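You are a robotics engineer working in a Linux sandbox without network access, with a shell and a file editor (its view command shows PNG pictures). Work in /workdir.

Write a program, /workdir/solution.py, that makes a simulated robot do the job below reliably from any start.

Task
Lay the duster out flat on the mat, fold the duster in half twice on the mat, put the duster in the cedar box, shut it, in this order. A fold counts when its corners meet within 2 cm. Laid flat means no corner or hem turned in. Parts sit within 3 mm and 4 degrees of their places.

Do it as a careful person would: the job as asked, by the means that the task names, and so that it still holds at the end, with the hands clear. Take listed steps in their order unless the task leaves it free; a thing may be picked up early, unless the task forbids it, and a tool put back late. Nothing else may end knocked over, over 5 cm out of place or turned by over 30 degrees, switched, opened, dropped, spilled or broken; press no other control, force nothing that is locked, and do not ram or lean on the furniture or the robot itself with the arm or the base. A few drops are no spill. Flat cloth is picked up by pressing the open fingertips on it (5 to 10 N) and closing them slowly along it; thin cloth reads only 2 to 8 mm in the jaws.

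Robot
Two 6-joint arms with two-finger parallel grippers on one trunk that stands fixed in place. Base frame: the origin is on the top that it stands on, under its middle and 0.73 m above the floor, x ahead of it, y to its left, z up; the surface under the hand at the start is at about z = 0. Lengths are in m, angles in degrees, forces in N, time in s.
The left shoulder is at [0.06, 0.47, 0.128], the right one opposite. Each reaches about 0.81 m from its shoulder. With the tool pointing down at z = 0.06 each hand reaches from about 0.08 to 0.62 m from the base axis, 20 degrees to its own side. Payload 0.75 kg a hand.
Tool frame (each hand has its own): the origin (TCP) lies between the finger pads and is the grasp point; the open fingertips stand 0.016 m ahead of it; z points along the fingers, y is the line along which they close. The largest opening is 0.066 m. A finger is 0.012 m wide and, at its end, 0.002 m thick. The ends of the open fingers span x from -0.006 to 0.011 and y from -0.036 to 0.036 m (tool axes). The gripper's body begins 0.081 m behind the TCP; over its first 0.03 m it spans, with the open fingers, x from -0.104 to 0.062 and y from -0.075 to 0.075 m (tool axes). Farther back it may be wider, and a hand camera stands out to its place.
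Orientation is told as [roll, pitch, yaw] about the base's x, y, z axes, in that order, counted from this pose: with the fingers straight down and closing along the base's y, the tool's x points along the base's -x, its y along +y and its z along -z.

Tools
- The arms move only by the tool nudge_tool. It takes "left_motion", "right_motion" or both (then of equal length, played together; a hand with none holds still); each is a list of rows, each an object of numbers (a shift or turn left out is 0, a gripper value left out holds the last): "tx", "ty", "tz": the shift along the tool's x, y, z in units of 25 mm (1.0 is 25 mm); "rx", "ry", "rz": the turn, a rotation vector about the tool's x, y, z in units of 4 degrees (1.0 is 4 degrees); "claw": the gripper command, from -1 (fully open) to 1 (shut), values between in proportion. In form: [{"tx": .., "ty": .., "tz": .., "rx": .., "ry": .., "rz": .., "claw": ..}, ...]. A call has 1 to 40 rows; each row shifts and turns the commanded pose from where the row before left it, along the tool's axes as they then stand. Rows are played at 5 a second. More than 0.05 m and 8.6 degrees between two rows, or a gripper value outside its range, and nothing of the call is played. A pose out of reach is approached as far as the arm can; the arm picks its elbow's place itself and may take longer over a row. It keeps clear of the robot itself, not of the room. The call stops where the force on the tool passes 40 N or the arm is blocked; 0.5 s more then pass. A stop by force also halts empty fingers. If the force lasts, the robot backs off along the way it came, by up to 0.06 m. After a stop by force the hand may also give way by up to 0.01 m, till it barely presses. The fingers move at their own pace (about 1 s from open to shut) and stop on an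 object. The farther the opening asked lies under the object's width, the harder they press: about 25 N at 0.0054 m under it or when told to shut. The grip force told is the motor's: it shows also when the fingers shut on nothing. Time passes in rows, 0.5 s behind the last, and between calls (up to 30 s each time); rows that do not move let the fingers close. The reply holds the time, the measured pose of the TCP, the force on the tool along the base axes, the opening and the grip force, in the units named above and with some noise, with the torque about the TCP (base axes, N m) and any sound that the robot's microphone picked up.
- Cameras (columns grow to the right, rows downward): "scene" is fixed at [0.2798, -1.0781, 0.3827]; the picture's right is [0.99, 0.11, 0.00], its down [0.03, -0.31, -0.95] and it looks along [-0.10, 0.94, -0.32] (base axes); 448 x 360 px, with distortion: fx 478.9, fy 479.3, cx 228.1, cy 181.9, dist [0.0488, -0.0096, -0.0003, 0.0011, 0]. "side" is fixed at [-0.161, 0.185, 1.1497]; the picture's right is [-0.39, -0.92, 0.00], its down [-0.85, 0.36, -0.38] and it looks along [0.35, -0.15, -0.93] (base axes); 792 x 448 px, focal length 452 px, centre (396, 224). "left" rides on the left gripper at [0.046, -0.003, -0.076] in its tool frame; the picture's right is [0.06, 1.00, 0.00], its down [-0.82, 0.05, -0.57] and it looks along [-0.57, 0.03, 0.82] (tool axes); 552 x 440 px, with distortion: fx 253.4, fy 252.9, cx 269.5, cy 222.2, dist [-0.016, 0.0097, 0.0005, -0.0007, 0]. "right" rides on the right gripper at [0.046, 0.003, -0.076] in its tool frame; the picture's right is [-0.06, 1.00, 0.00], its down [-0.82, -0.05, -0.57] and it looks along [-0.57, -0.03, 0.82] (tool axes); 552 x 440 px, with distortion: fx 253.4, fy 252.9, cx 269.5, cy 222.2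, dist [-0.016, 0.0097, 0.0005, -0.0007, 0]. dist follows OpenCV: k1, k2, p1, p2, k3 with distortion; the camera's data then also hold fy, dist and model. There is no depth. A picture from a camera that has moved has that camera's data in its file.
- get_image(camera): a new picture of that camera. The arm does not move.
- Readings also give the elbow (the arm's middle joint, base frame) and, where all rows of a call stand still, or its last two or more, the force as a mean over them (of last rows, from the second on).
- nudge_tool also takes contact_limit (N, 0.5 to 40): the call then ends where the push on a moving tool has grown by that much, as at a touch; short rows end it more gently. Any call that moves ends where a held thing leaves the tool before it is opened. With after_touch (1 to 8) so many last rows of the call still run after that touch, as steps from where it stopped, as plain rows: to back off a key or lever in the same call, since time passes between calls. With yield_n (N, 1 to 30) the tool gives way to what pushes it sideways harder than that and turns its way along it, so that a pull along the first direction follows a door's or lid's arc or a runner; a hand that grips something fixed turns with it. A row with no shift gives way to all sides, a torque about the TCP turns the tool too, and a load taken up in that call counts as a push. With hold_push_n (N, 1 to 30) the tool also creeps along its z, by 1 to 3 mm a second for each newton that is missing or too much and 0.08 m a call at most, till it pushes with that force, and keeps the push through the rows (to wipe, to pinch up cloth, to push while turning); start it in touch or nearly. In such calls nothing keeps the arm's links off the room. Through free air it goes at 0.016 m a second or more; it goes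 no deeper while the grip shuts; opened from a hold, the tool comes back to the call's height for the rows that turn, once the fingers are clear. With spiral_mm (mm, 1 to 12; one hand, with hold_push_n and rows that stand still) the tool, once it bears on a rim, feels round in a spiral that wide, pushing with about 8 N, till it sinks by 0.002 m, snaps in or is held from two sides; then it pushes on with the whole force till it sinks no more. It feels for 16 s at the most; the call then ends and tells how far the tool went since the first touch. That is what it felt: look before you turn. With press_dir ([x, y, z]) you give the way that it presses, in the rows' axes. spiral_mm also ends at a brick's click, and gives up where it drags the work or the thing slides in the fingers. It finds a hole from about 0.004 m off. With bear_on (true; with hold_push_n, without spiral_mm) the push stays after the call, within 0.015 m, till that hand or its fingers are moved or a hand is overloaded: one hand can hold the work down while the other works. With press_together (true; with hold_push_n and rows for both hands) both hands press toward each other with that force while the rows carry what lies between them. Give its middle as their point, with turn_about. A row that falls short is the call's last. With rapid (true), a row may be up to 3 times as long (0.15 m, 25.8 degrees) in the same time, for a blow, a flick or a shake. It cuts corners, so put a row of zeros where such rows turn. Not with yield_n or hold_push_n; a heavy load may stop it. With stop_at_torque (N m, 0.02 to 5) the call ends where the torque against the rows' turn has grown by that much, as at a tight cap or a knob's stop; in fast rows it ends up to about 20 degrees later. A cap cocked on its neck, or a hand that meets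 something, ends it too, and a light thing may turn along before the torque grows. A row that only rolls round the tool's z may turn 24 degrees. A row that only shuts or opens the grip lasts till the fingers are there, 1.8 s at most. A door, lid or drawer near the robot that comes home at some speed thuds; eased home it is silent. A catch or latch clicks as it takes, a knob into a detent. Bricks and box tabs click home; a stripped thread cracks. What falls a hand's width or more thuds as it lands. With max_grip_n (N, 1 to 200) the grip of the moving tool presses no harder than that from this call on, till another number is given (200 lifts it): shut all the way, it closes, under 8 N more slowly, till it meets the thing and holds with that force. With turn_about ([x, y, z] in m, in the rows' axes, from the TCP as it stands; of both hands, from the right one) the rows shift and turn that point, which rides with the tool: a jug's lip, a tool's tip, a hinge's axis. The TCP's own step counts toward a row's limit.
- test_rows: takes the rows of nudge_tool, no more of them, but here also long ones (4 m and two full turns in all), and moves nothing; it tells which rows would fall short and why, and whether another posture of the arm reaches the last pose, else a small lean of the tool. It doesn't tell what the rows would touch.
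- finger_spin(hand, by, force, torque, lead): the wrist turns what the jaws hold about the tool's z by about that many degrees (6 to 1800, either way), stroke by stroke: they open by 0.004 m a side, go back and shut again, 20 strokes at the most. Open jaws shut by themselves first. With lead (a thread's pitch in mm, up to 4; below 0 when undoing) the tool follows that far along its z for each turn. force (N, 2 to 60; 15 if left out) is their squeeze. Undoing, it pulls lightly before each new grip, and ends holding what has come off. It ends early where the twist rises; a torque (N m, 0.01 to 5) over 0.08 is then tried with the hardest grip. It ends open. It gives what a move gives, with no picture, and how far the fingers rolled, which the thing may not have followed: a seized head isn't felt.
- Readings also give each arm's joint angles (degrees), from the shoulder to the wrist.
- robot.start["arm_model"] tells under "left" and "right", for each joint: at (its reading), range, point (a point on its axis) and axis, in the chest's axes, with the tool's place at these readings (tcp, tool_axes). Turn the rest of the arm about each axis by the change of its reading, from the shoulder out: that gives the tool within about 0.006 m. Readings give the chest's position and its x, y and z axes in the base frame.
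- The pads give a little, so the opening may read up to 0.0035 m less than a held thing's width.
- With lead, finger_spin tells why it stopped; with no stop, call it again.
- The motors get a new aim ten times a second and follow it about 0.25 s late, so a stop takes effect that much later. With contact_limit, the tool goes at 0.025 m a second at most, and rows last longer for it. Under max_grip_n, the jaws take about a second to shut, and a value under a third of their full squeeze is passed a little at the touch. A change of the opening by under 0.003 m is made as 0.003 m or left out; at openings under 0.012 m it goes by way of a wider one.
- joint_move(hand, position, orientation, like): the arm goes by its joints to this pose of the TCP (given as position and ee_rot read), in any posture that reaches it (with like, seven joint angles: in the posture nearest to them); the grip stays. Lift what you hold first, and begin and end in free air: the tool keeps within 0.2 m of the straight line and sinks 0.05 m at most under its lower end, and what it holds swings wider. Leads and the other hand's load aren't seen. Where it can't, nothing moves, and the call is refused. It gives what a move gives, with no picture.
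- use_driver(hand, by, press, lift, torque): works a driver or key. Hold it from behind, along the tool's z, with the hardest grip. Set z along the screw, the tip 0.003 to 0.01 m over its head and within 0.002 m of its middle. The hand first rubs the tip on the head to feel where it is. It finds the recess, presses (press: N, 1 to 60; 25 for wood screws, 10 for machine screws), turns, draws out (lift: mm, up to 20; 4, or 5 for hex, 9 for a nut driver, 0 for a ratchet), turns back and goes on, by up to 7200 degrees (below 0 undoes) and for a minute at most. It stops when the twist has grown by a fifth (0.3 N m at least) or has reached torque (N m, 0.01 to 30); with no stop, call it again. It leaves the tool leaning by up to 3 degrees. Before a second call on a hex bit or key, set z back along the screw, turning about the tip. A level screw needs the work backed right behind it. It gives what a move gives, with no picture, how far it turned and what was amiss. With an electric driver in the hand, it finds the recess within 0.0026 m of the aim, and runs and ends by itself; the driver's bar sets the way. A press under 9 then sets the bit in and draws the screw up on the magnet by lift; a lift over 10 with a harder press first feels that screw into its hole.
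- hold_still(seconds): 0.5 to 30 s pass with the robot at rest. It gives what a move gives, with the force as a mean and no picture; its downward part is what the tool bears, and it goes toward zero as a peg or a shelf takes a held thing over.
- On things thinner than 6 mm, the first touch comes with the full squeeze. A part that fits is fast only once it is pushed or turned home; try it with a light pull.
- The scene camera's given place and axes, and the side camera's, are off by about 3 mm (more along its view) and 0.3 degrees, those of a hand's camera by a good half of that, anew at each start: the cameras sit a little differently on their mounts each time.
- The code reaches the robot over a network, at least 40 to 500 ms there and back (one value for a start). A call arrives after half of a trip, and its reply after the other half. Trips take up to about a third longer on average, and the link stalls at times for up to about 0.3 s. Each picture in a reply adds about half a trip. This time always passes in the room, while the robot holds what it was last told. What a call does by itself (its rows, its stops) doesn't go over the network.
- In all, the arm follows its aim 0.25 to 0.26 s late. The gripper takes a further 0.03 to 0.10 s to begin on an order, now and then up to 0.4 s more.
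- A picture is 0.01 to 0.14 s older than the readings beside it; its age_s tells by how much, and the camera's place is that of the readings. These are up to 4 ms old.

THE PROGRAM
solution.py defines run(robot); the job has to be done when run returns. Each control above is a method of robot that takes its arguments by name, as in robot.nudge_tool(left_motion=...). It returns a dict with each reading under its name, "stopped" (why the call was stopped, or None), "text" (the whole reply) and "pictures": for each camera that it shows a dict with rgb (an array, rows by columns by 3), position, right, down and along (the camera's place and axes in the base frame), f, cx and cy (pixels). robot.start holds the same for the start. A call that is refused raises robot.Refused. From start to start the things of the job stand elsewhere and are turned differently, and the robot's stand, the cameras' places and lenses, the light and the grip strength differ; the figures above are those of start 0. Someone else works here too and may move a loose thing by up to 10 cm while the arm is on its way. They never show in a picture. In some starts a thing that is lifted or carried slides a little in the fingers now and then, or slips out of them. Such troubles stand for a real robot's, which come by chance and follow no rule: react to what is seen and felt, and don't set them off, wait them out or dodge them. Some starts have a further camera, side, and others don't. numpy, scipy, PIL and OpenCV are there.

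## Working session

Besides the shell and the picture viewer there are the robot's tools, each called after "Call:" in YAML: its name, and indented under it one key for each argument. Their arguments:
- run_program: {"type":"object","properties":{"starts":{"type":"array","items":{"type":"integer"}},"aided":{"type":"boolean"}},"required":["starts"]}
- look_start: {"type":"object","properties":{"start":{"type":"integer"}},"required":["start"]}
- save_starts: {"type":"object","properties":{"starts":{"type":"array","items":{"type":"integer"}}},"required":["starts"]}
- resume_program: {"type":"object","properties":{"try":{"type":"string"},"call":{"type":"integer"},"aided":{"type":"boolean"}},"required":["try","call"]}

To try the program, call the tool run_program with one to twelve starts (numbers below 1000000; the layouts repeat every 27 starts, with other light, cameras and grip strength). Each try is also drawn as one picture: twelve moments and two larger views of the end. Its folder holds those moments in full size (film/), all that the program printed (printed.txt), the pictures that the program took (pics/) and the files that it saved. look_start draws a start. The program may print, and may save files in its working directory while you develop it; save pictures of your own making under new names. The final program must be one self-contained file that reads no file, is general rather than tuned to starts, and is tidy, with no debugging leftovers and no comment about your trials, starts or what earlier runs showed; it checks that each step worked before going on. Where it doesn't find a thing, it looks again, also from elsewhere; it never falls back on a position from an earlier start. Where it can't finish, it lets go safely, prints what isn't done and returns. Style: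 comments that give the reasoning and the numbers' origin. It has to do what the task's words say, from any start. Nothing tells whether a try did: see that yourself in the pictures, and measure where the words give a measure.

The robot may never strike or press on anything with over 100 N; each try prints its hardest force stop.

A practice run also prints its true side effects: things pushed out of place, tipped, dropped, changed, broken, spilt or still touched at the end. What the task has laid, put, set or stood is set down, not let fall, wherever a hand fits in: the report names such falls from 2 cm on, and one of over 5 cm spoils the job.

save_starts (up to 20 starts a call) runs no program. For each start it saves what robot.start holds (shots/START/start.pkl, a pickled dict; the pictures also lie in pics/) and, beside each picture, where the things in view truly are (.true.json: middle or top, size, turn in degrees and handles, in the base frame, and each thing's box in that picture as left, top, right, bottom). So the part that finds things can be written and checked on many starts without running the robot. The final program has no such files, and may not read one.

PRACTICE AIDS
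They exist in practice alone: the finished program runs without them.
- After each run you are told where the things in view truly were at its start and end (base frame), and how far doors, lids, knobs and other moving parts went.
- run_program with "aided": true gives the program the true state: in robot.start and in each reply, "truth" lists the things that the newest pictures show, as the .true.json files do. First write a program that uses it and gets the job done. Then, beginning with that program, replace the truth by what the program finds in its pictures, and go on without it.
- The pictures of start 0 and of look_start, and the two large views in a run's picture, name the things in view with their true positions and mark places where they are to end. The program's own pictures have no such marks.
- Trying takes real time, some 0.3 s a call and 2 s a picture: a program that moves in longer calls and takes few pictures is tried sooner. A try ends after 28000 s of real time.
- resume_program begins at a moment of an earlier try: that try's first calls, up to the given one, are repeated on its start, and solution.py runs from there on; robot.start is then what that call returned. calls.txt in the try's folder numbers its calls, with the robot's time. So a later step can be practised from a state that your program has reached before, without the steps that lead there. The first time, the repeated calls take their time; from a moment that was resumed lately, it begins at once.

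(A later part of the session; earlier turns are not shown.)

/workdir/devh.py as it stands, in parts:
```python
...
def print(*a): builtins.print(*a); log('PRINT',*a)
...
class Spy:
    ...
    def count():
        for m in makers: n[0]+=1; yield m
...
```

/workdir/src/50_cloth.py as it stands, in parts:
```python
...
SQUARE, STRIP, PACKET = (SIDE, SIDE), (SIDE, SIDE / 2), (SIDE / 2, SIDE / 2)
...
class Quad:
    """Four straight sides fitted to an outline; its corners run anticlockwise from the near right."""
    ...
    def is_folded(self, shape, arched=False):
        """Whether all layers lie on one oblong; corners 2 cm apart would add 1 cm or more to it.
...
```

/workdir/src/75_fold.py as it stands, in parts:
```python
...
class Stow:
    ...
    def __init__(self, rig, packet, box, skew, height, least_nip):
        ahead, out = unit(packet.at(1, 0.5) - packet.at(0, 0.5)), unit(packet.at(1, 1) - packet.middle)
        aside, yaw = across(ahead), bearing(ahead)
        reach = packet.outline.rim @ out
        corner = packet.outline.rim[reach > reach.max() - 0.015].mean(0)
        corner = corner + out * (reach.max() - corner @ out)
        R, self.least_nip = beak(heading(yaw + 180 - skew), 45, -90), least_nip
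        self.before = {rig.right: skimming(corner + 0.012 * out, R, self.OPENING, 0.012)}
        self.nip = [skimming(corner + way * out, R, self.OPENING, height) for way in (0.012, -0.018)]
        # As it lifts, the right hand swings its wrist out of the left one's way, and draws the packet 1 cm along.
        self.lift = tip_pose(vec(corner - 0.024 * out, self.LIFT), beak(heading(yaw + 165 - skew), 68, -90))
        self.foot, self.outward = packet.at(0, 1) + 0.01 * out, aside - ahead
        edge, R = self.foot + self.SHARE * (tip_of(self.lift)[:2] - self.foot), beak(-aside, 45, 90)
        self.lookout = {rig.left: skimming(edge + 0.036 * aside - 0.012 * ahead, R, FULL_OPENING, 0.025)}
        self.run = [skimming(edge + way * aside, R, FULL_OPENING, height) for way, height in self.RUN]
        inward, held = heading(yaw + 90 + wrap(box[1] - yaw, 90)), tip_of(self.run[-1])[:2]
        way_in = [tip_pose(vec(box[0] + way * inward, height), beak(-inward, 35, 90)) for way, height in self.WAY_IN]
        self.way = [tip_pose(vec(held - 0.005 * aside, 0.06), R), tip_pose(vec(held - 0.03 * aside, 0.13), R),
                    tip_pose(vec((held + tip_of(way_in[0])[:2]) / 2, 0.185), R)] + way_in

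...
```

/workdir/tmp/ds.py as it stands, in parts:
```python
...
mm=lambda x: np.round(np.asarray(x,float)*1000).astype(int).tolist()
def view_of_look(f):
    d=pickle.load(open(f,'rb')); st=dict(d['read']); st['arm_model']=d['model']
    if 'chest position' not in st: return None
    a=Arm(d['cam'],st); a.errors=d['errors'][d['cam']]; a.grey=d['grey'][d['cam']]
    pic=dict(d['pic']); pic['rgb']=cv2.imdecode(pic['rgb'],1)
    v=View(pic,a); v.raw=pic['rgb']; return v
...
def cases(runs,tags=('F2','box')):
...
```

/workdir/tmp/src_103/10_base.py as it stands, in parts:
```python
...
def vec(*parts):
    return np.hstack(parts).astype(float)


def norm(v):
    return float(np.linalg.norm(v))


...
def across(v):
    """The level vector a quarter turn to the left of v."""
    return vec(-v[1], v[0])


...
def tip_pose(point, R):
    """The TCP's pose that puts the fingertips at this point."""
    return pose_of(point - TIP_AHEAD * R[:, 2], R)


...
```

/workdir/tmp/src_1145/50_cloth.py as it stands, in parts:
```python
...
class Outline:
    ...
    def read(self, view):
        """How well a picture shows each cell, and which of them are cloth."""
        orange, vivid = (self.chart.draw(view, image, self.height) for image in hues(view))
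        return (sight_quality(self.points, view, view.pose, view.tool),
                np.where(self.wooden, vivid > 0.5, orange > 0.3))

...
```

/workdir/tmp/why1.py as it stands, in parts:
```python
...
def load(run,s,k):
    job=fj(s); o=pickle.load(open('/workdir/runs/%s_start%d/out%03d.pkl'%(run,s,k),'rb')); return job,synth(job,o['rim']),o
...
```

View /workdir/tmp/a.png

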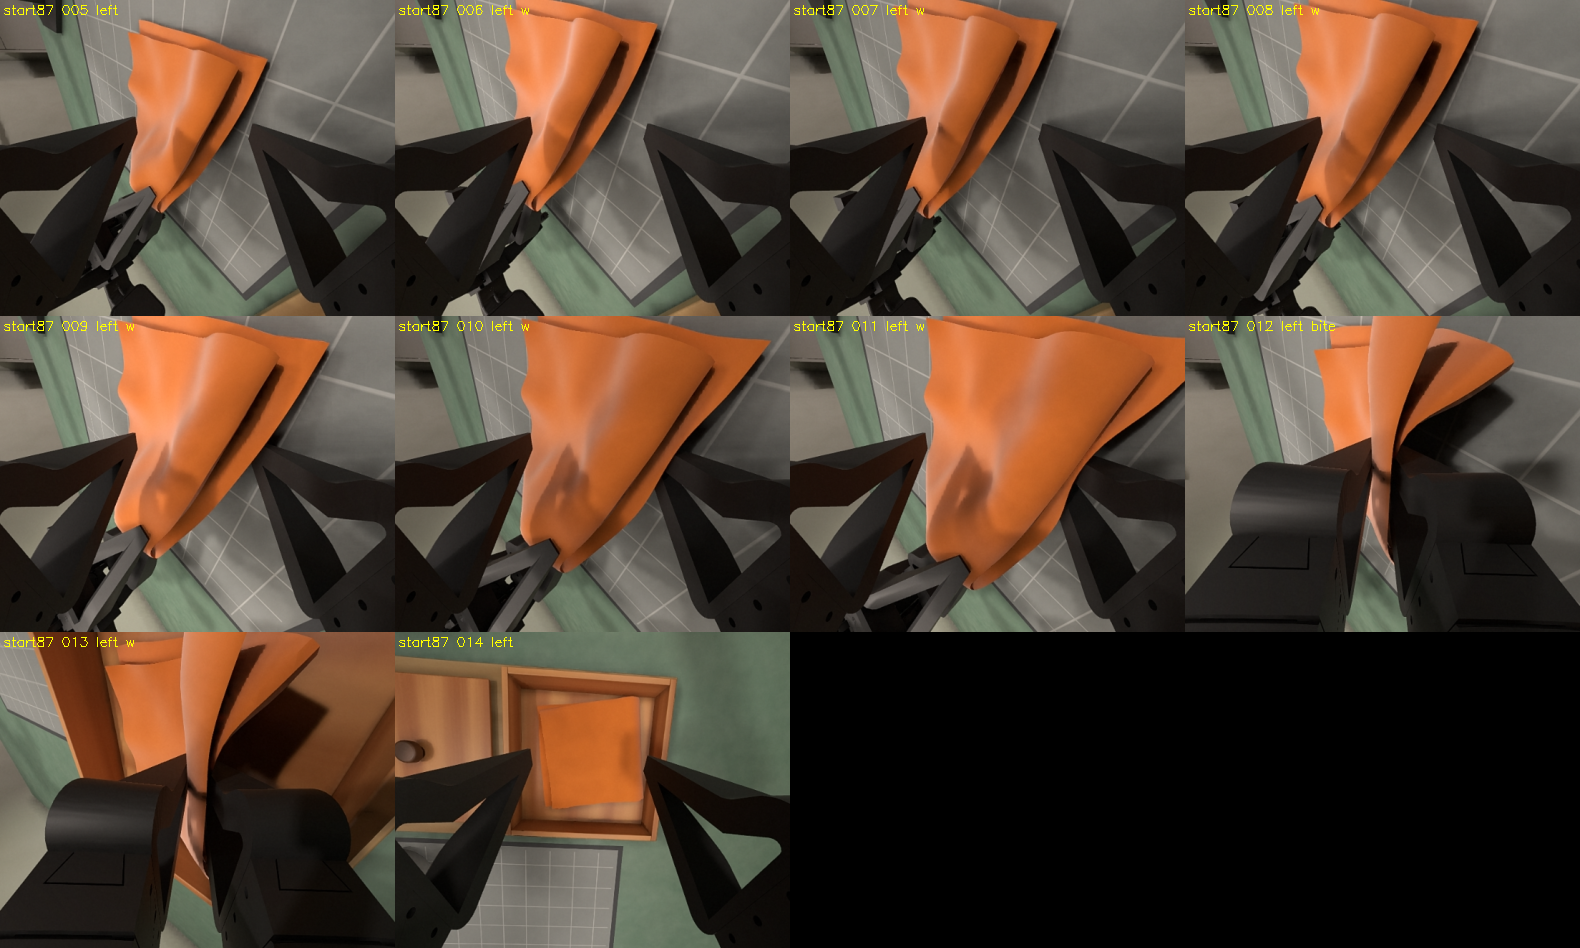

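```bash
cd /workdir; python3 - <<'E'
def sub(f,a,b):
    s=open(f).read(); assert s.count(a)==1,(f,a,s.count(a)); open(f,'w').write(s.replace(a,b))
sub('src/75_fold.py',"        way_in = [tip_pose(vec(box[0] + way * inward,","        middle = box[0] + 0.005 * across(inward)    # the hold lies that far beyond the middle of the side\n        way_in = [tip_pose(vec(middle + way * inward,")
E
cd tmp; cat > mk.py <<'E'
from ds import *
C=[]
for o in cases(['084','085','091','095','097','102','103','105','106'],tags=('F1','F2','box')):
    try:
        if any(v is None for v in o['views']): continue
        C.append(dict(name=o['name'],tag=o['tag'],truth=o['truth'],rim=o['rim'],height=o['height'],dir=o['dir'],looks=o['looks'],open=o['open']))
    except Exception as e: print(o['name'],e)
pickle.dump(C,open('cases.pkl','wb')); print(len(C))
E
python3 mk.py; cat > ev.py <<'E'
from ds import *
C=pickle.load(open('/workdir/tmp/cases.pkl','rb'))
class O: pass
def quad(c):
    o=O(); o.rim=c['rim']; o.height=c['height']; return Quad(o)
def views(c): return [view_of_look(c['dir']+'/look%03d.pkl'%k) for k in c['looks']]
if __name__=='__main__':
  for c in C:
    if c['tag']!='F1' or not 0.45<c['open']<0.6: continue
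    q=quad(c); t=c['truth']; o=np.argsort(t[:,0]); s=[]
    for pr in (o[:2],o[2:]):
        a,b=t[pr[np.argsort(t[pr,2])]]; s.append('%2d %s'%(norm(a-b)*1000,mm(b-a)))
    print('%-12s'%c['name'],'near %-18s far %-18s'%tuple(s),'sides',mm(q.sides),'blunt',mm(q.blunt),'stray',mm(q.stray),q.is_folded(STRIP),len(c['looks']))
E
python3 ev.py
```

```text
130
084:37 F1    near 12 [8, -3, 9]      far  5 [3, -5, 1]      sides [272, 135, 281, 135] blunt [2, 6, 1, 3] stray 4 True 1
084:39 F1    near 10 [3, -2, 10]     far  5 [1, -5, 1]      sides [269, 138, 277, 135] blunt [5, 3, 2, 1] stray 3 True 1
084:42 F1    near  6 [0, -6, 2]      far 10 [-1, -6, 8]     sides [273, 136, 272, 136] blunt [4, 1, 1, 12] stray 15 False 1
084:43 F1    near  2 [1, -2, 2]      far 13 [-6, -8, 9]     sides [267, 142, 277, 139] blunt [3, 5, 2, 3] stray 3 True 2
084:44 F1    near  9 [-9, 1, 2]      far 10 [-6, -3, 8]     sides [274, 138, 271, 137] blunt [4, 4, 3, 1] stray 3 True 2
084:45 F1    near  3 [2, -2, 2]      far  9 [1, -9, 2]      sides [265, 136, 277, 135] blunt [2, 1, 1, 2] stray 3 True 2
084:46 F1    near  5 [4, -4, 0]      far  4 [0, -4, 3]      sides [269, 135, 276, 136] blunt [3, 4, 4, 4] stray 3 True 2
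084:47 F1    near  6 [-6, -1, 1]     far 11 [-10, -4, 3]    sides [272, 138, 276, 134] blunt [3, 5, 1, 2] stray 3 True 2
085:43 F1    near  2 [1, -2, 2]      far 13 [-6, -8, 9]     sides [268, 137, 275, 137] blunt [4, 4, 2, 4] stray 3 True 2
091:49 F1    near  7 [2, -2, 7]      far 30 [23, -20, 0]    sides [263, 137, 267, 136] blunt [4, 4, 10, 2] stray 8 True 2
091:50 F1    near 10 [8, -6, 4]      far 21 [6, -21, 0]     sides [273, 135, 266, 138] blunt [9, 4, 15, 4] stray 13 False 2
091:51 F1    near  4 [-4, -1, 2]     far 10 [0, -8, 7]      sides [272, 138, 273, 139] blunt [6, 5, 3, 4] stray 5 True 2
091:52 F1    near  5 [-5, 1, 1]      far 13 [-9, -10, 2]    sides [273, 135, 273, 136] blunt [4, 9, 1, 6] stray 7 True 1
091:53 F1    near  7 [-7, 0, 3]      far 14 [-11, -2, 10]   sides [274, 137, 267, 137] blunt [4, 8, 1, 3] stray 5 True 1
091:54 F1    near 10 [3, -6, 8]      far  9 [1, -9, 2]      sides [264, 140, 279, 136] blunt [2, 1, 1, 3] stray 2 True 2
091:56 F1    near  3 [3, -2, 1]      far 16 [-7, -4, 14]    sides [266, 138, 273, 135] blunt [4, 8, 3, 2] stray 5 True 2
091:57 F1    near 13 [-1, 5, 12]     far 13 [-9, -1, 10]    sides [267, 139, 274, 137] blunt [2, 3, 7, 3] stray 6 True 2
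091:58 F1    near  3 [-2, -2, 2]     far  7 [1, -5, 5]      sides [269, 135, 274, 136] blunt [3, 3, 4, 4] stray 3 True 2
091:58 F1    near  2 [-1, 0, 2]      far  8 [0, -4, 7]      sides [267, 138, 280, 138] blunt [2, 2, 2, 3] stray 2 True 2
091:59 F1    near 10 [-7, -8, 2]     far 11 [-7, -7, 5]     sides [275, 139, 266, 135] blunt [4, 6, 0, 1] stray 4 True 2
095:60 F1    near  7 [-4, -1, 6]     far 14 [-5, -8, 11]    sides [268, 135, 275, 136] blunt [5, 6, 3, 2] stray 6 True 2
095:61 F1    near 11 [1, -5, 10]     far 17 [-9, -6, 14]    sides [274, 135, 276, 136] blunt [6, 9, 3, 3] stray 8 True 2
095:62 F1    near  4 [0, -3, 4]      far  3 [3, 2, 1]       sides [268, 133, 276, 135] blunt [4, 3, 3, 3] stray 5 True 2
095:63 F1    near  6 [-6, -3, 2]     far 12 [8, 10, 0]      sides [276, 133, 274, 136] blunt [4, 9, 1, 6] stray 7 True 2
095:65 F1    near  8 [7, 0, 4]       far 25 [16, -20, 0]    sides [273, 136, 274, 136] blunt [6, 6, 5, 3] stray 5 True 2
095:67 F1    near 18 [5, 6, 17]      far  6 [4, -5, 1]      sides [267, 141, 279, 140] blunt [4, 3, 3, 3] stray 3 True 2
095:68 F1    near  4 [0, -4, 2]      far 13 [-7, -5, 11]    sides [267, 136, 277, 137] blunt [2, 4, 3, 2] stray 4 True 2
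095:69 F1    near 20 [2, -20, 0]     far 11 [0, -7, 9]      sides [268, 137, 270, 131] blunt [4, 5, 1, 1] stray 5 True 2
095:71 F1    near  4 [-3, -3, 1]     far  7 [2, 7, 0]       sides [265, 138, 279, 136] blunt [3, 2, 1, 4] stray 5 True 2
097:72 F1    near  3 [2, -2, 1]      far  6 [6, 0, 3]       sides [274, 134, 277, 136] blunt [4, 6, 9, 6] stray 7 True 1
097:74 F1    near  6 [-6, -1, 2]     far  9 [-6, -6, 5]     sides [273, 139, 277, 134] blunt [1, 5, 1, 4] stray 3 True 2
097:76 F1    near 16 [12, -10, 5]    far 26 [-14, -23, 1]   sides [279, 134, 280, 133] blunt [8, 15, 11, 4] stray 13 False 2
097:77 F1    near  3 [-2, 2, 1]      far  8 [1, 8, 0]       sides [265, 138, 277, 135] blunt [4, 2, 1, 3] stray 5 True 1
097:78 F1    near  7 [-7, -1, 2]     far 13 [-5, -12, 4]    sides [278, 139, 276, 136] blunt [4, 6, 0, 1] stray 4 True 2
097:79 F1    near  6 [-6, -2, 2]     far  9 [-6, -7, 2]     sides [275, 137, 274, 138] blunt [4, 7, 3, 4] stray 5 True 2
097:80 F1    near  2 [-1, -1, 2]     far  7 [-3, -6, 3]     sides [269, 135, 273, 137] blunt [4, 2, 1, 2] stray 3 True 2
097:81 F1    near  8 [-8, -1, 1]     far 10 [7, 8, 0]       sides [274, 135, 274, 136] blunt [2, 9, 3, 4] stray 6 True 2
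097:82 F1    near  9 [-7, 0, 6]      far  8 [-5, -6, 3]     sides [273, 139, 274, 137] blunt [3, 6, 1, 3] stray 4 True 2
097:83 F1    near  7 [-7, -2, 1]     far  7 [-5, -5, 1]     sides [269, 137, 276, 133] blunt [2, 3, 1, 3] stray 3 True 2
103:84 F1    near 21 [-8, -20, 4]    far  8 [1, 8, 0]       sides [271, 139, 281, 137] blunt [4, 3, 2, 3] stray 3 True 2
103:85 F1    near 13 [1, 1, 13]      far  8 [0, -8, 1]      sides [267, 140, 276, 138] blunt [5, 3, 1, 5] stray 4 True 2
103:86 F1    near  5 [-2, -2, 5]     far 11 [-6, -10, 2]    sides [269, 136, 277, 136] blunt [4, 6, 3, 4] stray 4 True 1
103:87 F1    near 10 [-10, -2, 2]    far 13 [-10, -7, 5]    sides [275, 138, 275, 137] blunt [2, 7, 2, 3] stray 5 True 2
103:88 F1    near  8 [-8, -1, 2]     far 12 [-7, -10, 4]    sides [275, 136, 274, 139] blunt [2, 7, 2, 3] stray 6 True 2
103:89 F1    near  9 [9, 2, 0]       far 23 [12, 20, 3]     sides [281, 139, 273, 135] blunt [5, 14, 1, 2] stray 12 False 2
103:90 F1    near  4 [2, -2, 4]      far 11 [2, 11, 0]      sides [269, 134, 278, 138] blunt [3, 3, 1, 4] stray 3 True 1
103:91 F1    near  7 [5, -5, 1]      far  5 [1, -5, 1]      sides [268, 140, 281, 137] blunt [4, 4, 5, 3] stray 3 True 2
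103:92 F1    near 11 [10, -3, 5]     far 17 [14, -10, 0]    sides [273, 134, 277, 135] blunt [5, 4, 6, 3] stray 4 True 2
103:93 F1    near 11 [1, 5, 10]      far  8 [2, -8, 0]      sides [275, 135, 278, 134] blunt [6, 4, 1, 2] stray 4 True 1
103:94 F1    near  8 [8, -2, 1]      far  5 [3, -4, 1]      sides [274, 136, 274, 135] blunt [5, 5, 3, 2] stray 3 True 1
103:95 F1    near  3 [2, -3, 0]      far  5 [3, -4, 2]      sides [269, 138, 274, 135] blunt [4, 2, 3, 2] stray 4 True 2
```

```bash
cd /workdir && ls && wc -l src/* && cat build.py && cat exp.py
```

```text
__pycache__
allv.py
build.py
cal.py
calfit.py
cornv.py
crop.py
dev.py
devh.py
exp.py
lag.py
last.sh
mont.py
off.py
offrig.py
old_devh.py
old_devh2.py
outv.py
pick.py
pics
pinv.py
prof.sh
rep.sh
runs
scv.py
sheet.py
shots
show.sh
solution.py
src
start0
t1.py
t2.py
tmp
topv.py
    96 src/10_base.py
   286 src/20_arm.py
    85 src/30_view.py
   172 src/40_mat.py
   203 src/50_cloth.py
   123 src/55_box.py
   176 src/58_scout.py
   329 src/60_hands.py
   130 src/70_flat.py
   233 src/75_fold.py
    60 src/80_lid.py
   310 src/90_job.py
  2203 total
import sys,glob
def lib(upto='99'): return '\n\n'.join(open(f).read() for f in sorted(glob.glob('/workdir/src/[0-9]*.py')) if f.split('/')[-1][:2]<=upto)
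if __name__=='__main__':
    s=lib(sys.argv[1] if len(sys.argv)>1 else '99')
    for f in sys.argv[2:]: s+='\n\n'+open(f).read()
    open('/workdir/solution.py','w').write(s); compile(s,'solution.py','exec')
_mv2=Rig.move; WATCH=[None]
def _move2(rig,ways,*a,**k):
    r=_mv2(rig,ways,*a,**k)
    if WATCH[0] and (rig.left in ways and rig.left.tip[2]<0.05):
        shot('left' if rig.left in ways else 'right','w'); log('W',mm(rig.left.tip),mm(rig.right.tip),pairs())
    return r
Rig.move=_move2
def main():
    job=rejob(); rig=job.rig; SPY.kind='F2'; job.last_seen=job.place+vec(-0.03,0.035)
    q=Quad(job.look(0.12,0.005)); WATCH[0]=1
    job.stow(q)
```

```bash
cd /workdir && cat src/90_job.py
```

```text
# ---------------------------------------------------------------- the job

MOST_LAYS = 100         # in all; a duster that behaves needs four or five
MOST_ROUNDS = 12        # of laying out, folding and stowing


class Job:
    STEPS = ("lay the duster out flat", "fold it once", "fold it again", "put it in the box", "shut the box")

    def __init__(self, robot):
        self.rig = Rig(robot)
        self.scout = Scout(self.rig)
        self.chance = np.random.default_rng(0)
        self.done = 0                       # how many of the steps hold
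        self.lays = 0
        self.last_seen = self.box = None
        self.hem_laid = 0.0                 # the bearing of the hem that was laid last
        self.relaid = False                 # whether the cloth lay open even before that
        self.ironed = []                    # where corners have been ironed since the last lay

    @property
    def place(self):
        """The flat duster's middle: as near as the mast allows, and wholly on the mat."""
        return self.scout.on_mat(0.06, -0.015)

    def lowest(self, place):
        return LID_ON_BOX + 0.016 if self.scout.wooden(place) else 0.015

    def let_go(self):
        let_go(self.rig, self.rig.arms, self.lowest)

    def look(self, radius=0.19, height=0.003):
        outline = self.scout.duster(self.last_seen, radius, height)
        self.last_seen = outline.middle
        return outline

    def cloth_at_box(self, view):
        outline = Outline(self.box[0], BOX_FLOOR + 0.006, self.scout.wooden)
        outline.add(view)
        return None if outline.mask is None else outline.close()

    def box_seen(self, view):
        """Cloth that hangs over the rim hides the box's shape, and so shows that it still stands there."""
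        found = box_in(view)
        if found or self.box is None:
            return found
        cloth = self.cloth_at_box(view)
        inside = cloth and self.within_box(cloth.rim)
        return self.box if cloth and inside.min() < -0.004 and inside.max() > -0.01 else None

    def find_box(self):
        self.box = self.scout.find("box", self.box_seen, [] if self.box is None else [self.box[0]])

    def within_box(self, places):
        """How far these places lie inside the box's walls."""
        middle, yaw = self.box
        return BOX_INNER / 2 - np.abs((places - middle) @ spin("z", yaw)[:2, :2]).max(-1)

    def shift_onto_mat(self, quad):
        """The shift that puts all corners 6 mm inside the mat's edge; zero if they are on it."""
        corners, room = self.scout.from_mat(quad.corners), MAT_SIZE / 2
        if np.abs(corners).max() < room - 0.002:
            return vec(0, 0)
        shift = np.minimum(room - 0.008 - corners.max(0), 0) + np.maximum(0.008 - room - corners.min(0), 0)
        return self.scout.calibration.mat[:2, :2] @ shift

    # ------------------------------------------------------------ laying out

    def fetches(self, outline):
        """Plans that bring the cloth back to the mat from the box or from its board."""
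        self.find_box()
        places, depth = outline.chart.places[outline.mask], outline.depth[outline.mask]
        # The open fingers need 35 mm to the walls, on either side of them.
        free = np.abs(self.within_box(places) + 0.004) > 0.04
        spot = places[np.argmax(np.minimum(depth, 0.03) + 0.03 * free)]
        floor = BOX_FLOOR if self.scout.wooden(spot) else 0.0
        for turn in (0, 90):
            yield from one_handed(self.rig.left, spot, heading(self.box[1] + turn), self.place, floor)

    def ways_to_spread(self, outline, history, flip):
        """The next moves, best first, as (kind, plans).

        Hung by a corner, the heap shows the corner across from it.  Hung by those two, it shows a
        whole hem.  Hung by a hem, it opens; each further hem takes out what the last one left.
        """
        rig, lays = self.rig, [None] + [kind for kind in history if kind not in ("missed", "slide", "iron")]
        last, place = lays[-1], self.place + vec(0, self.chance.uniform(-0.005, 0.005))
        stuck = lays[-3:] == ["hem"] * 3 and outline.openness < 0.8
        deep = last == "hem" and outline.openness < 0.62
        if (last in ("ends", "hem") or outline.openness > 0.7) and not stuck:
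            hems = []
            for doubt, first, end in outline.hems():
                way = bearing(outline.rim[end] - outline.rim[first])
                if last == "ends":
                    # That lay leaves a triangle: its far side is a bend, its left side a single hem.
                    doubt += 9 * (abs(wrap(way - 90)) < 20) - 3 * (abs(wrap(way + 135)) < 30)
                elif last in ("hem", "flip") and outline.openness < 0.95:
                    # The hem that was just laid keeps what its pinches have caught.
                    doubt += 1.5 * (abs(wrap(way - self.hem_laid)) < 45)
                # A lay toward the robot is the longer one, and drags the cloth smooth.  A flip leaves
                # the held hem turned in, so it goes outward for such a lay to follow.
                for outward, facing, cost in ((flip, -90, 0), (not flip, 90, 2)):
                    if doubt < 4.5 and abs(wrap(way - facing)) < MOST_TURN:
                        hems.append((doubt + cost, first, end, outward))
            for doubt, first, end, outward in sorted(hems):
                # With the best hem out of reach, the cloth goes where both hands reach all of it.
                goal = place + (doubt > min(hems)[0] + 0.7 and not outward) * vec(0.05, 0.065)
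                yield "flip" if flip else "hem", lays_by_a_hem(rig, outline, goal, first, end, outward, flip, deep)
        # Pinched across its weave, cloth may shear instead of rising, so a miss is not repeated as it was.
        skew = 35 * (history[-1:] == ["missed"])
        if last == "corner" or (last != "ends" and outline.openness > 0.45):
            yield "ends", lays_by_both_ends(rig, outline, place, skew)
        yield "corner", lays_by_a_corner(rig, outline, place, skew)

    def is_laid(self, quad):
        return quad.is_flat() and not self.shift_onto_mat(quad).any()

    def times_ironed(self, corner):
        return sum(norm(corner - done) < 0.05 for done in self.ironed)

    def ways_to_finish(self, quad, history):
        """The moves for a cloth that lies open, but with ripples, a curled corner or over the mat's edge."""
        if quad.is_rippled() and not self.is_laid(quad) and history[-3:] != ["slide"] * 3:
            # Once it slides, it springs back into shape; if it lies in its place, it is slid away and back.
            shift = self.shift_onto_mat(quad)
            yield "slide", slides(self.rig, quad, shift if norm(shift) > 0.02 * (not quad.is_flat()) else vec(0.03, 0))
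        for index in np.argsort(-quad.blunt):
            times = self.times_ironed(quad.corners[index])
            # A large flap may fall open by its weight in a further lay.
            curled = quad.is_open() and 0.008 < quad.blunt[index] and (quad.blunt[index] < 0.024 or self.relaid)
            # A corner that merely stands up would be tucked in by the fold.
            if (curled and times == 0) or (self.is_laid(quad) and times < 2 and quad.stands_up(index)):
                self.ironed.append(quad.corners[index])
                yield "iron", irons(self.rig, quad, index)

    def next_move(self, quad, history):
        """The kind of the next move and its plan; None once the cloth lies flat on the mat."""
        outline = quad.outline
        self.scout.rest()
        if self.scout.wooden(outline.chart.places[outline.mask]).mean() < 0.5:
            # A corner that ironing has not opened is curled under the cloth.
            flip = quad.is_open() and any(map(self.times_ironed, quad.corners[quad.blunt > 0.009]))
            moves = self.ways_to_finish(quad, history)
            if history[-2:] == ["missed"] * 2 and not self.is_laid(quad):
                moves = [("corner", lays_from_anywhere(self.rig, outline, self.place, self.chance))]
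            elif not self.is_laid(quad):
                moves = itertools.chain(moves, self.ways_to_spread(outline, history, flip))
            for kind, makers in moves:
                plan = first_feasible(self.rig, makers, self.scout.wooden)
                if plan:
                    return kind, plan
        if self.is_laid(quad):
            return None
        plan = first_feasible(self.rig, self.fetches(outline))
        if plan is None:
            raise Trouble("no hand can take hold of the duster where it lies")
        return "fetch", plan

    def make_move(self, kind, plan):
        """Tells what became of the move: its kind, 'missed' or 'lost'."""
        if kind in ("slide", "iron"):
            plan.carry(self.rig)
            return kind
        if not plan.take(self.rig):
            return "missed"
        self.last_seen, self.ironed = self.place, []
        # A hem is laid briskly, so that the far corners keep trailing.
        if not plan.carry(self.rig, 0.4 if kind in ("hem", "flip") else 0.22):
            return "lost"
        if kind in ("hem", "flip"):
            self.hem_laid = 90 * np.sign(plan.end[0] - plan.start[0])
            smooth_and_let_go(self.rig, plan.turned, plan.bite)
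        return kind

    def lay_out(self):
        history, self.ironed = [], []
        while True:
            quad = Quad(self.look())
            if self.is_laid(quad):
                quad = self.scout.inspect(quad)
            move = self.next_move(quad, history)
            if move is None:
                return quad
            if self.lays == MOST_LAYS:
                raise Trouble("the duster will not lie flat")
            self.lays += 1
            if move[0] not in ("slide", "iron"):
                self.relaid = quad.is_open()
            try:
                history.append(self.make_move(*move))
            except Trouble:
                history.append("missed")
            self.let_go()

    # ------------------------------------------------------------ folding and stowing

    def attempt(self, plan):
        """True if the hands got hold of the cloth and kept it to the end."""
        try:
            return plan.take(self.rig) and plan.carry(self.rig)
        except Trouble:
            return False

    def fold(self, quad, folds, before, after):
        """Folds a cloth that measures 'before' into one that measures 'after'."""
        for _ in range(3):
            self.scout.rest()
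            plan = first_feasible(self.rig, folds(self.rig, quad, self.place), self.scout.wooden)
            if plan is None:
                raise Trouble("the hands cannot fold the duster where it lies")
            if self.attempt(plan):
                self.last_seen = self.place + vec(-0.03 * (after == PACKET), 0.035)
            self.let_go()
            quad = Quad(self.look(0.17, 0.005))
            if quad.is_folded(after) and norm(self.shift_onto_mat(quad)) < 0.02:
                return quad
            if not quad.is_folded(before):
                break
        raise Trouble("the fold's corners do not meet")

    def stow(self, packet):
        for nip in NIPS:
            self.find_box()
            self.scout.rest()
            plan = first_feasible(self.rig, stows(self.rig, packet, self.box, nip))
            if plan is None:
                raise Trouble("the hands cannot take the folded duster where it lies")
            if self.attempt(plan):
                return self.check_stowed()
            self.let_go()
            packet = Quad(self.look(0.12, 0.005))
            if not packet.is_folded(PACKET) or self.scout.wooden(packet.middle):
                break
        raise Trouble("the folded duster was not carried to the box")

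    def check_stowed(self):
        self.find_box()
        self.last_seen = self.box[0]
        outline = self.cloth_at_box(self.rig.left.view)
        if outline is None or self.within_box(outline.rim).min() < -0.004:
            raise Trouble("the duster is not wholly in the box")
        if not Quad(outline).is_folded(PACKET, arched=True):
            raise Trouble("the duster came unfolded in the box")

    def fold_into_box(self):
        """A step that fails has spoiled the ones before it, so they are done again."""
        for rounds_left in reversed(range(MOST_ROUNDS)):
            try:
                self.done = 0
                quad = self.lay_out()
                self.done = 1
                quad = self.fold(quad, first_folds, SQUARE, STRIP)
                self.done = 2
                quad = self.fold(quad, second_folds, STRIP, PACKET)
                self.done = 3
                self.stow(quad)
                self.done = 4
                return
            except Trouble as trouble:
                if not rounds_left or self.lays == MOST_LAYS:
                    raise
                print(f"Starting over: {trouble}.")
                self.let_go()

    # ------------------------------------------------------------ shutting

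    def lid_seen(self, view):
        """The lid's middle, its yaw, and the height of its upper face: on the board or on the box."""
        for height in (LID_ON_BOARD, LID_ON_BOX):
            found = lid_in(view, height)
            if found and abs(found[2]) < 0.02:
                return found[0], found[1], height + found[2]
        return None

    def shut(self):
        guesses = []
        for _ in range(6):
            middle, yaw, height = self.scout.find("lid", self.lid_seen, guesses)
            on_box = height > (LID_ON_BOARD + LID_ON_BOX) / 2
            # A lid whose plug has not entered stands 3 mm or more too high.
            if on_box and height < LID_ON_BOX + 0.002 and norm(middle - self.box[0]) < 0.006:
                self.done = 5
                return
            level = max(height, LID_ON_BOX) if on_box else LID_ON_BOARD
            plan = first_feasible(self.rig, (lambda: Shut(self.rig.left, (middle, yaw), level, self.box, hand_yaw)
                                             for hand_yaw in (-45, -70, -20, 0, -90)))
            if plan is None:
                raise Trouble("the hand cannot take the lid where it lies")
            plan.carry(self.rig)
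            guesses = [self.box[0], middle]
        raise Trouble("the lid does not go home")

    def withdraw(self):
        self.let_go()
        self.scout.rest()


def run(robot):
    job = Job(robot)
    try:
        job.scout.calibrate()
        job.fold_into_box()
        job.shut()
        print("Done: the duster is folded twice and lies in the shut box.")
    except Trouble as trouble:
        print(f"Gave up: {trouble}.  Not done: {'; '.join(Job.STEPS[job.done:])}.")
    try:
        job.withdraw()
    except Trouble as trouble:
        print(f"The hands could not be drawn back: {trouble}.")
```

```bash
cd /workdir && cat src/50_cloth.py
```

```text
# ---------------------------------------------------------------- seeing the duster

SIDE = 0.27     # the duster's edge
# Its outline along x and y: flat, folded once and folded twice.
SQUARE, STRIP, PACKET = (SIDE, SIDE), (SIDE, SIDE / 2), (SIDE / 2, SIDE / 2)
ORANGE = 0.55   # what hues() gives halfway across its edge


def behind_fingers(points, camera, tool):
    """Which of these points the open fingers hide from their own hand's camera."""
    eye = (inverse(tool) @ camera)[:3, 3]
    rays = (points - camera[:3, 3]) @ tool[:3, :3]
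    share = (np.sign(rays[..., 1]) * FULL_OPENING / 2 - eye[1]) / (rays[..., 1] + 1e-9)
    x, back = eye[0] + share * rays[..., 0], TIP_AHEAD - eye[2] - share * rays[..., 2]
    # A finger's inner face is a triangle that widens toward the palm; 4 mm are added all round.
    return (back > -0.004) & (x < 0.013 + 0.32 * back) & ((x > -0.005 - 0.2 * back) | (back > 0.06))


def sight_quality(points, view, camera, tool):
    """How steeply a hand's camera looks down on these points; 0 where it does not see them."""
    pixels = view.project(points, camera)
    inside = np.all((pixels > 3) & (pixels < np.array(view.rgb.shape[1::-1]) - 4), axis=-1)
    steep = (camera[2, 3] - points[..., 2]) / np.linalg.norm(points - camera[:3, 3], axis=-1)
    return np.where(inside & (steep > 0.6) & ~behind_fingers(points, camera, tool), steep, 0)


def hues(view):
    """Two images: how orange each pixel is, and whether it is too vivid to be cedar.

    With the mat taken as grey, the log of red over blue is 1.4 on the duster, and still 1.1 where
    its red is overexposed.  Green over blue tells it from the wood, but for the box's dim walls.
    """
    red, green, blue = np.moveaxis((view.rgb + 3) / view.arm.grey, 2, 0)
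    bright = (red - blue > 0.8) | (view.rgb[..., 0] > 245)
    return np.log(red / blue), (np.log(green / blue) > 0.58) & bright


def corner_shift(view, planned, outward):
    """How far from its planned place this picture shows a corner that lies on the mat; None if it does not."""
    chart = Chart(planned, 0.14, 0.001)
    cloth = chart.draw(view, (hues(view)[0] > ORANGE) & (view.rgb[..., 0] > 0.4 * view.arm.grey[0]), 0.002) > 0.5
    shifts = chart.places[grow(shrink(cloth, 1), 1)] - planned
    shift = shifts[np.argmax(shifts @ outward)] if len(shifts) else None
    return shift if shift is not None and norm(shift) < 0.06 else None


class Outline:
    """The duster as seen from above, put together from several pictures."""

    CELL = 0.002

    def __init__(self, middle, height, wooden):
        self.chart, self.height = Chart(middle, 1.0, self.CELL), height
        self.points = np.dstack([self.chart.places, np.full(self.chart.places.shape[:2], height)])
        self.wooden = wooden(self.chart.places)
        self.quality = np.zeros(self.wooden.shape)
        self.orange = np.zeros(self.wooden.shape, bool)
        self.mask, self.views = None, []

    def add(self, view):
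        """Takes over the cells that this picture shows more steeply than those before it."""
        quality = sight_quality(self.points, view, view.pose, view.tool)
        orange, vivid = (self.chart.draw(view, image, self.height) for image in hues(view))
        orange = np.where(self.wooden, vivid > 0.5, orange > ORANGE)
        self.orange = np.where(quality > self.quality, orange, self.orange)
        self.quality = np.maximum(quality, self.quality)
        self.views.append(view)
        cloth = grow(shrink(self.orange, 1), 1)
        # Parts that a finger cuts apart in the picture still belong together.
        labels, count = ndimage.label(cloth | (grow(cloth, 20) & (self.quality == 0)))
        sizes = np.bincount(labels[cloth], minlength=count + 1)
        big_enough = sizes.max() * self.CELL ** 2 > 0.03 * SIDE ** 2
        self.mask = ndimage.binary_fill_holes(cloth & (labels == sizes.argmax())) if big_enough else None

    def unseen(self):
        """Points that may be cloth and have not been in a picture."""
        blank = (self.quality == 0) & ~self.mask
        return self.points[blank & grow(blank & grow(self.mask, 2), 20)]

    def close(self):
        """Traces the rim in steps of 2 mm, anticlockwise."""
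        contours = cv2.findContours(self.mask.astype(np.uint8), cv2.RETR_EXTERNAL, cv2.CHAIN_APPROX_NONE)[0]
        rim = self.chart.places[tuple(max(contours, key=len)[:, 0, ::-1].T)]
        rim = ndimage.gaussian_filter1d(rim, 0.8, axis=0, mode="wrap")
        if cv2.contourArea(rim.astype(np.float32), oriented=True) < 0:
            rim = rim[::-1]
        rim = np.vstack([rim, rim[:1]])
        way = np.r_[0, np.cumsum(np.linalg.norm(np.diff(rim, axis=0), axis=1))]
        steps = np.arange(0, way[-1], self.CELL)
        self.rim = np.stack([np.interp(steps, way, rim[:, axis]) for axis in (0, 1)], 1)
        self.middle = self.chart.places[self.mask].mean(0)
        self.openness = self.mask.sum() * self.CELL ** 2 / SIDE ** 2
        self.depth = ndimage.distance_transform_edt(self.mask) * self.CELL
        return self

    def inside(self, places):
        """How far these places lie inside the rim."""
        return self.chart.at(self.depth, np.asarray(places, float))

    def angles(self, length):
        """The inner angle at each point of the rim, between chords of this length."""
        ahead, behind = (np.roll(self.rim, by * round(length / self.CELL), 0) - self.rim for by in (-1, 1))
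        return np.degrees(np.angle((behind @ [1, 1j]) / (ahead @ [1, 1j]))) % 360

    def corners(self):
        """The indices of the rim's outward corners."""
        angles = (self.angles(0.012) + self.angles(0.026)) / 2
        sharpest = angles == ndimage.minimum_filter1d(angles, 17, mode="wrap")
        return np.flatnonzero(sharpest & (angles < 150))

    def stretch_of_rim(self, first, last):
        return self.rim[(first + np.arange((last - first) % len(self.rim) + 1)) % len(self.rim)]

    def hems(self):
        """Straight runs of the rim that may be whole hems, as (doubt, first index, last index)."""
        corners, found = self.corners(), []
        # A clean corner is square both close up and farther in; a pleated one is a narrow tail.
        skew = (np.abs(self.angles(0.026) - 90) + np.abs(self.angles(0.06) - 90)) / 2
        for first in corners:
            for last in corners:
                run = self.stretch_of_rim(first, last)
                length = norm(run[-1] - run[0])
                if not 0.6 * SIDE < length < 1.08 * SIDE or len(run) * self.CELL > 1.15 * length:
                    continue
                bow = np.abs((run - run[0]) @ across(unit(run[-1] - run[0]))).max()
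                # A run that goes round a further corner may pass from one layer's hem to another's.
                passed = np.count_nonzero((corners - first - 1) % len(self.rim) < len(run) - 2)
                doubt = abs(length - SIDE) / 0.025 + bow / 0.015 + skew[[first, last]].sum() / 45 + 2.5 * passed
                found.append((float(doubt), first, last))
        return sorted(found)


class Quad:
    """Four straight sides fitted to an outline; its corners run anticlockwise from the near right."""

    def __init__(self, outline):
        self.outline, rim = outline, outline.rim
        corners = cv2.boxPoints(cv2.minAreaRect((rim * 1000).astype(np.float32))).astype(float) / 1000
        corners = np.array(sorted(corners, key=lambda corner: bearing(corner - corners.mean(0))))
        for reach in (0.02, 0.012, 0.006, 0.004):
            normals, offsets = [], []
            for start, end in zip(corners, np.roll(corners, -1, 0)):
                inward = across(unit(end - start))
                share, off = (rim - start) @ (end - start) / norm(end - start) ** 2, (rim - start) @ inward
                near = (np.abs(share - 0.5) < 0.42) & (np.abs(off) < reach)
                slope, offset = np.polyfit(share[near], off[near], 1) if near.sum() > 15 else (0, 0)
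                normals.append(across(unit(end - start + slope * inward)))
                offsets.append(normals[-1] @ (start + offset * inward))
            corners = np.array([np.linalg.lstsq([normals[i - 1], normals[i]], [offsets[i - 1], offsets[i]],
                                                rcond=None)[0] for i in range(4)])
        self.corners, self.middle = corners, corners.mean(0)
        self.sides = np.linalg.norm(np.roll(corners, -1, 0) - corners, axis=1)
        self.diagonals = np.linalg.norm(corners[2:] - corners[:2], axis=1)
        # How far the cloth falls short of each corner, and how far its rim strays from the sides.
        self.blunt = np.linalg.norm(rim[:, None] - corners, axis=2).min(0)
        self.stray = np.abs((rim @ np.array(normals).T - offsets).min(1)).max()

    def at(self, ahead, left):
        """The point at these shares (0 to 1) of the way from the near side and from the right one."""
        return vec((1 - ahead) * (1 - left), ahead * (1 - left), ahead * left, (1 - ahead) * left) @ self.corners

    def stands_up(self, index):
        """Whether this corner is 1 cm or more off the mat: its tip then shifts with each picture's slant."""
        corner, height = self.corners[index], self.outline.height
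        outward = unit(corner - self.middle)
        chart, tips, slants = Chart(corner - 0.01 * outward, 0.07, 0.001), [], []
        points = np.pad(chart.places[10:-10:10, 10:-10:10], ((0, 0), (0, 0), (0, 1)))
        for view in self.outline.views:
            places = chart.places[grow(shrink(chart.draw(view, hues(view)[0], height) > ORANGE, 1), 1)]
            if len(places) and sight_quality(points, view, view.pose, view.tool).min() > 0:
                tips.append(places[places @ outward > (places @ outward).max() - 0.0015].mean(0))
                slants.append((tips[-1] - view.pose[:2, 3]) / view.pose[2, 3])
        if len(tips) < 2:
            return False
        tips, slants = (np.array(rows) - np.mean(rows, axis=0) for rows in (tips, slants))
        # This comes out 2 mm short, and no corner of a cloth that lies at its full size is 3 cm up.
        return 0.008 < height + np.sum(tips * slants) / np.sum(slants ** 2) < 0.03

    def is_open(self):
        """Whether the cloth lies at its full size, whatever its corners do."""
        return self.sides.min() > SIDE - 0.016 and self.blunt.max() < 0.05

    def is_rippled(self):
        """Whether all corners are out, so that only ripples can keep the cloth from its shape."""
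        return self.sides.min() > SIDE - 0.025 and self.blunt.max() < 0.0095 and self.stray < 0.011

    def is_flat(self):
        """A corner or hem that is turned in costs 13 mm or more: the cloth bends no tighter."""
        return (self.sides.min() > SIDE - 0.01 and self.diagonals.min() > np.sqrt(2) * SIDE - 0.016
                and self.blunt.max() < 0.009 and self.stray < 0.009)

    def is_folded(self, shape, arched=False):
        """Whether all layers lie on one oblong; corners 2 cm apart would add 1 cm or more to it.

        A half that lies askew also makes the outline taper and blunts it.  An arch in the cloth
        shortens its sides and bends them.
        """
        excess = self.sides - np.tile(shape, 2)
        short, long, taper, blunt, stray = ((0.035, 0.0125, 0.035, 0.013, 0.0098) if arched else
                                            (0.011, 0.0105, 0.013, 0.0095, 0.008) if shape == PACKET else
                                            (0.014, 0.012, 0.026, 0.012, 0.01))
        return (-short < excess.min() and excess.max() < long and abs(excess[0] - excess[2]) < taper
                and self.blunt.max() < blunt and self.stray < stray)
```

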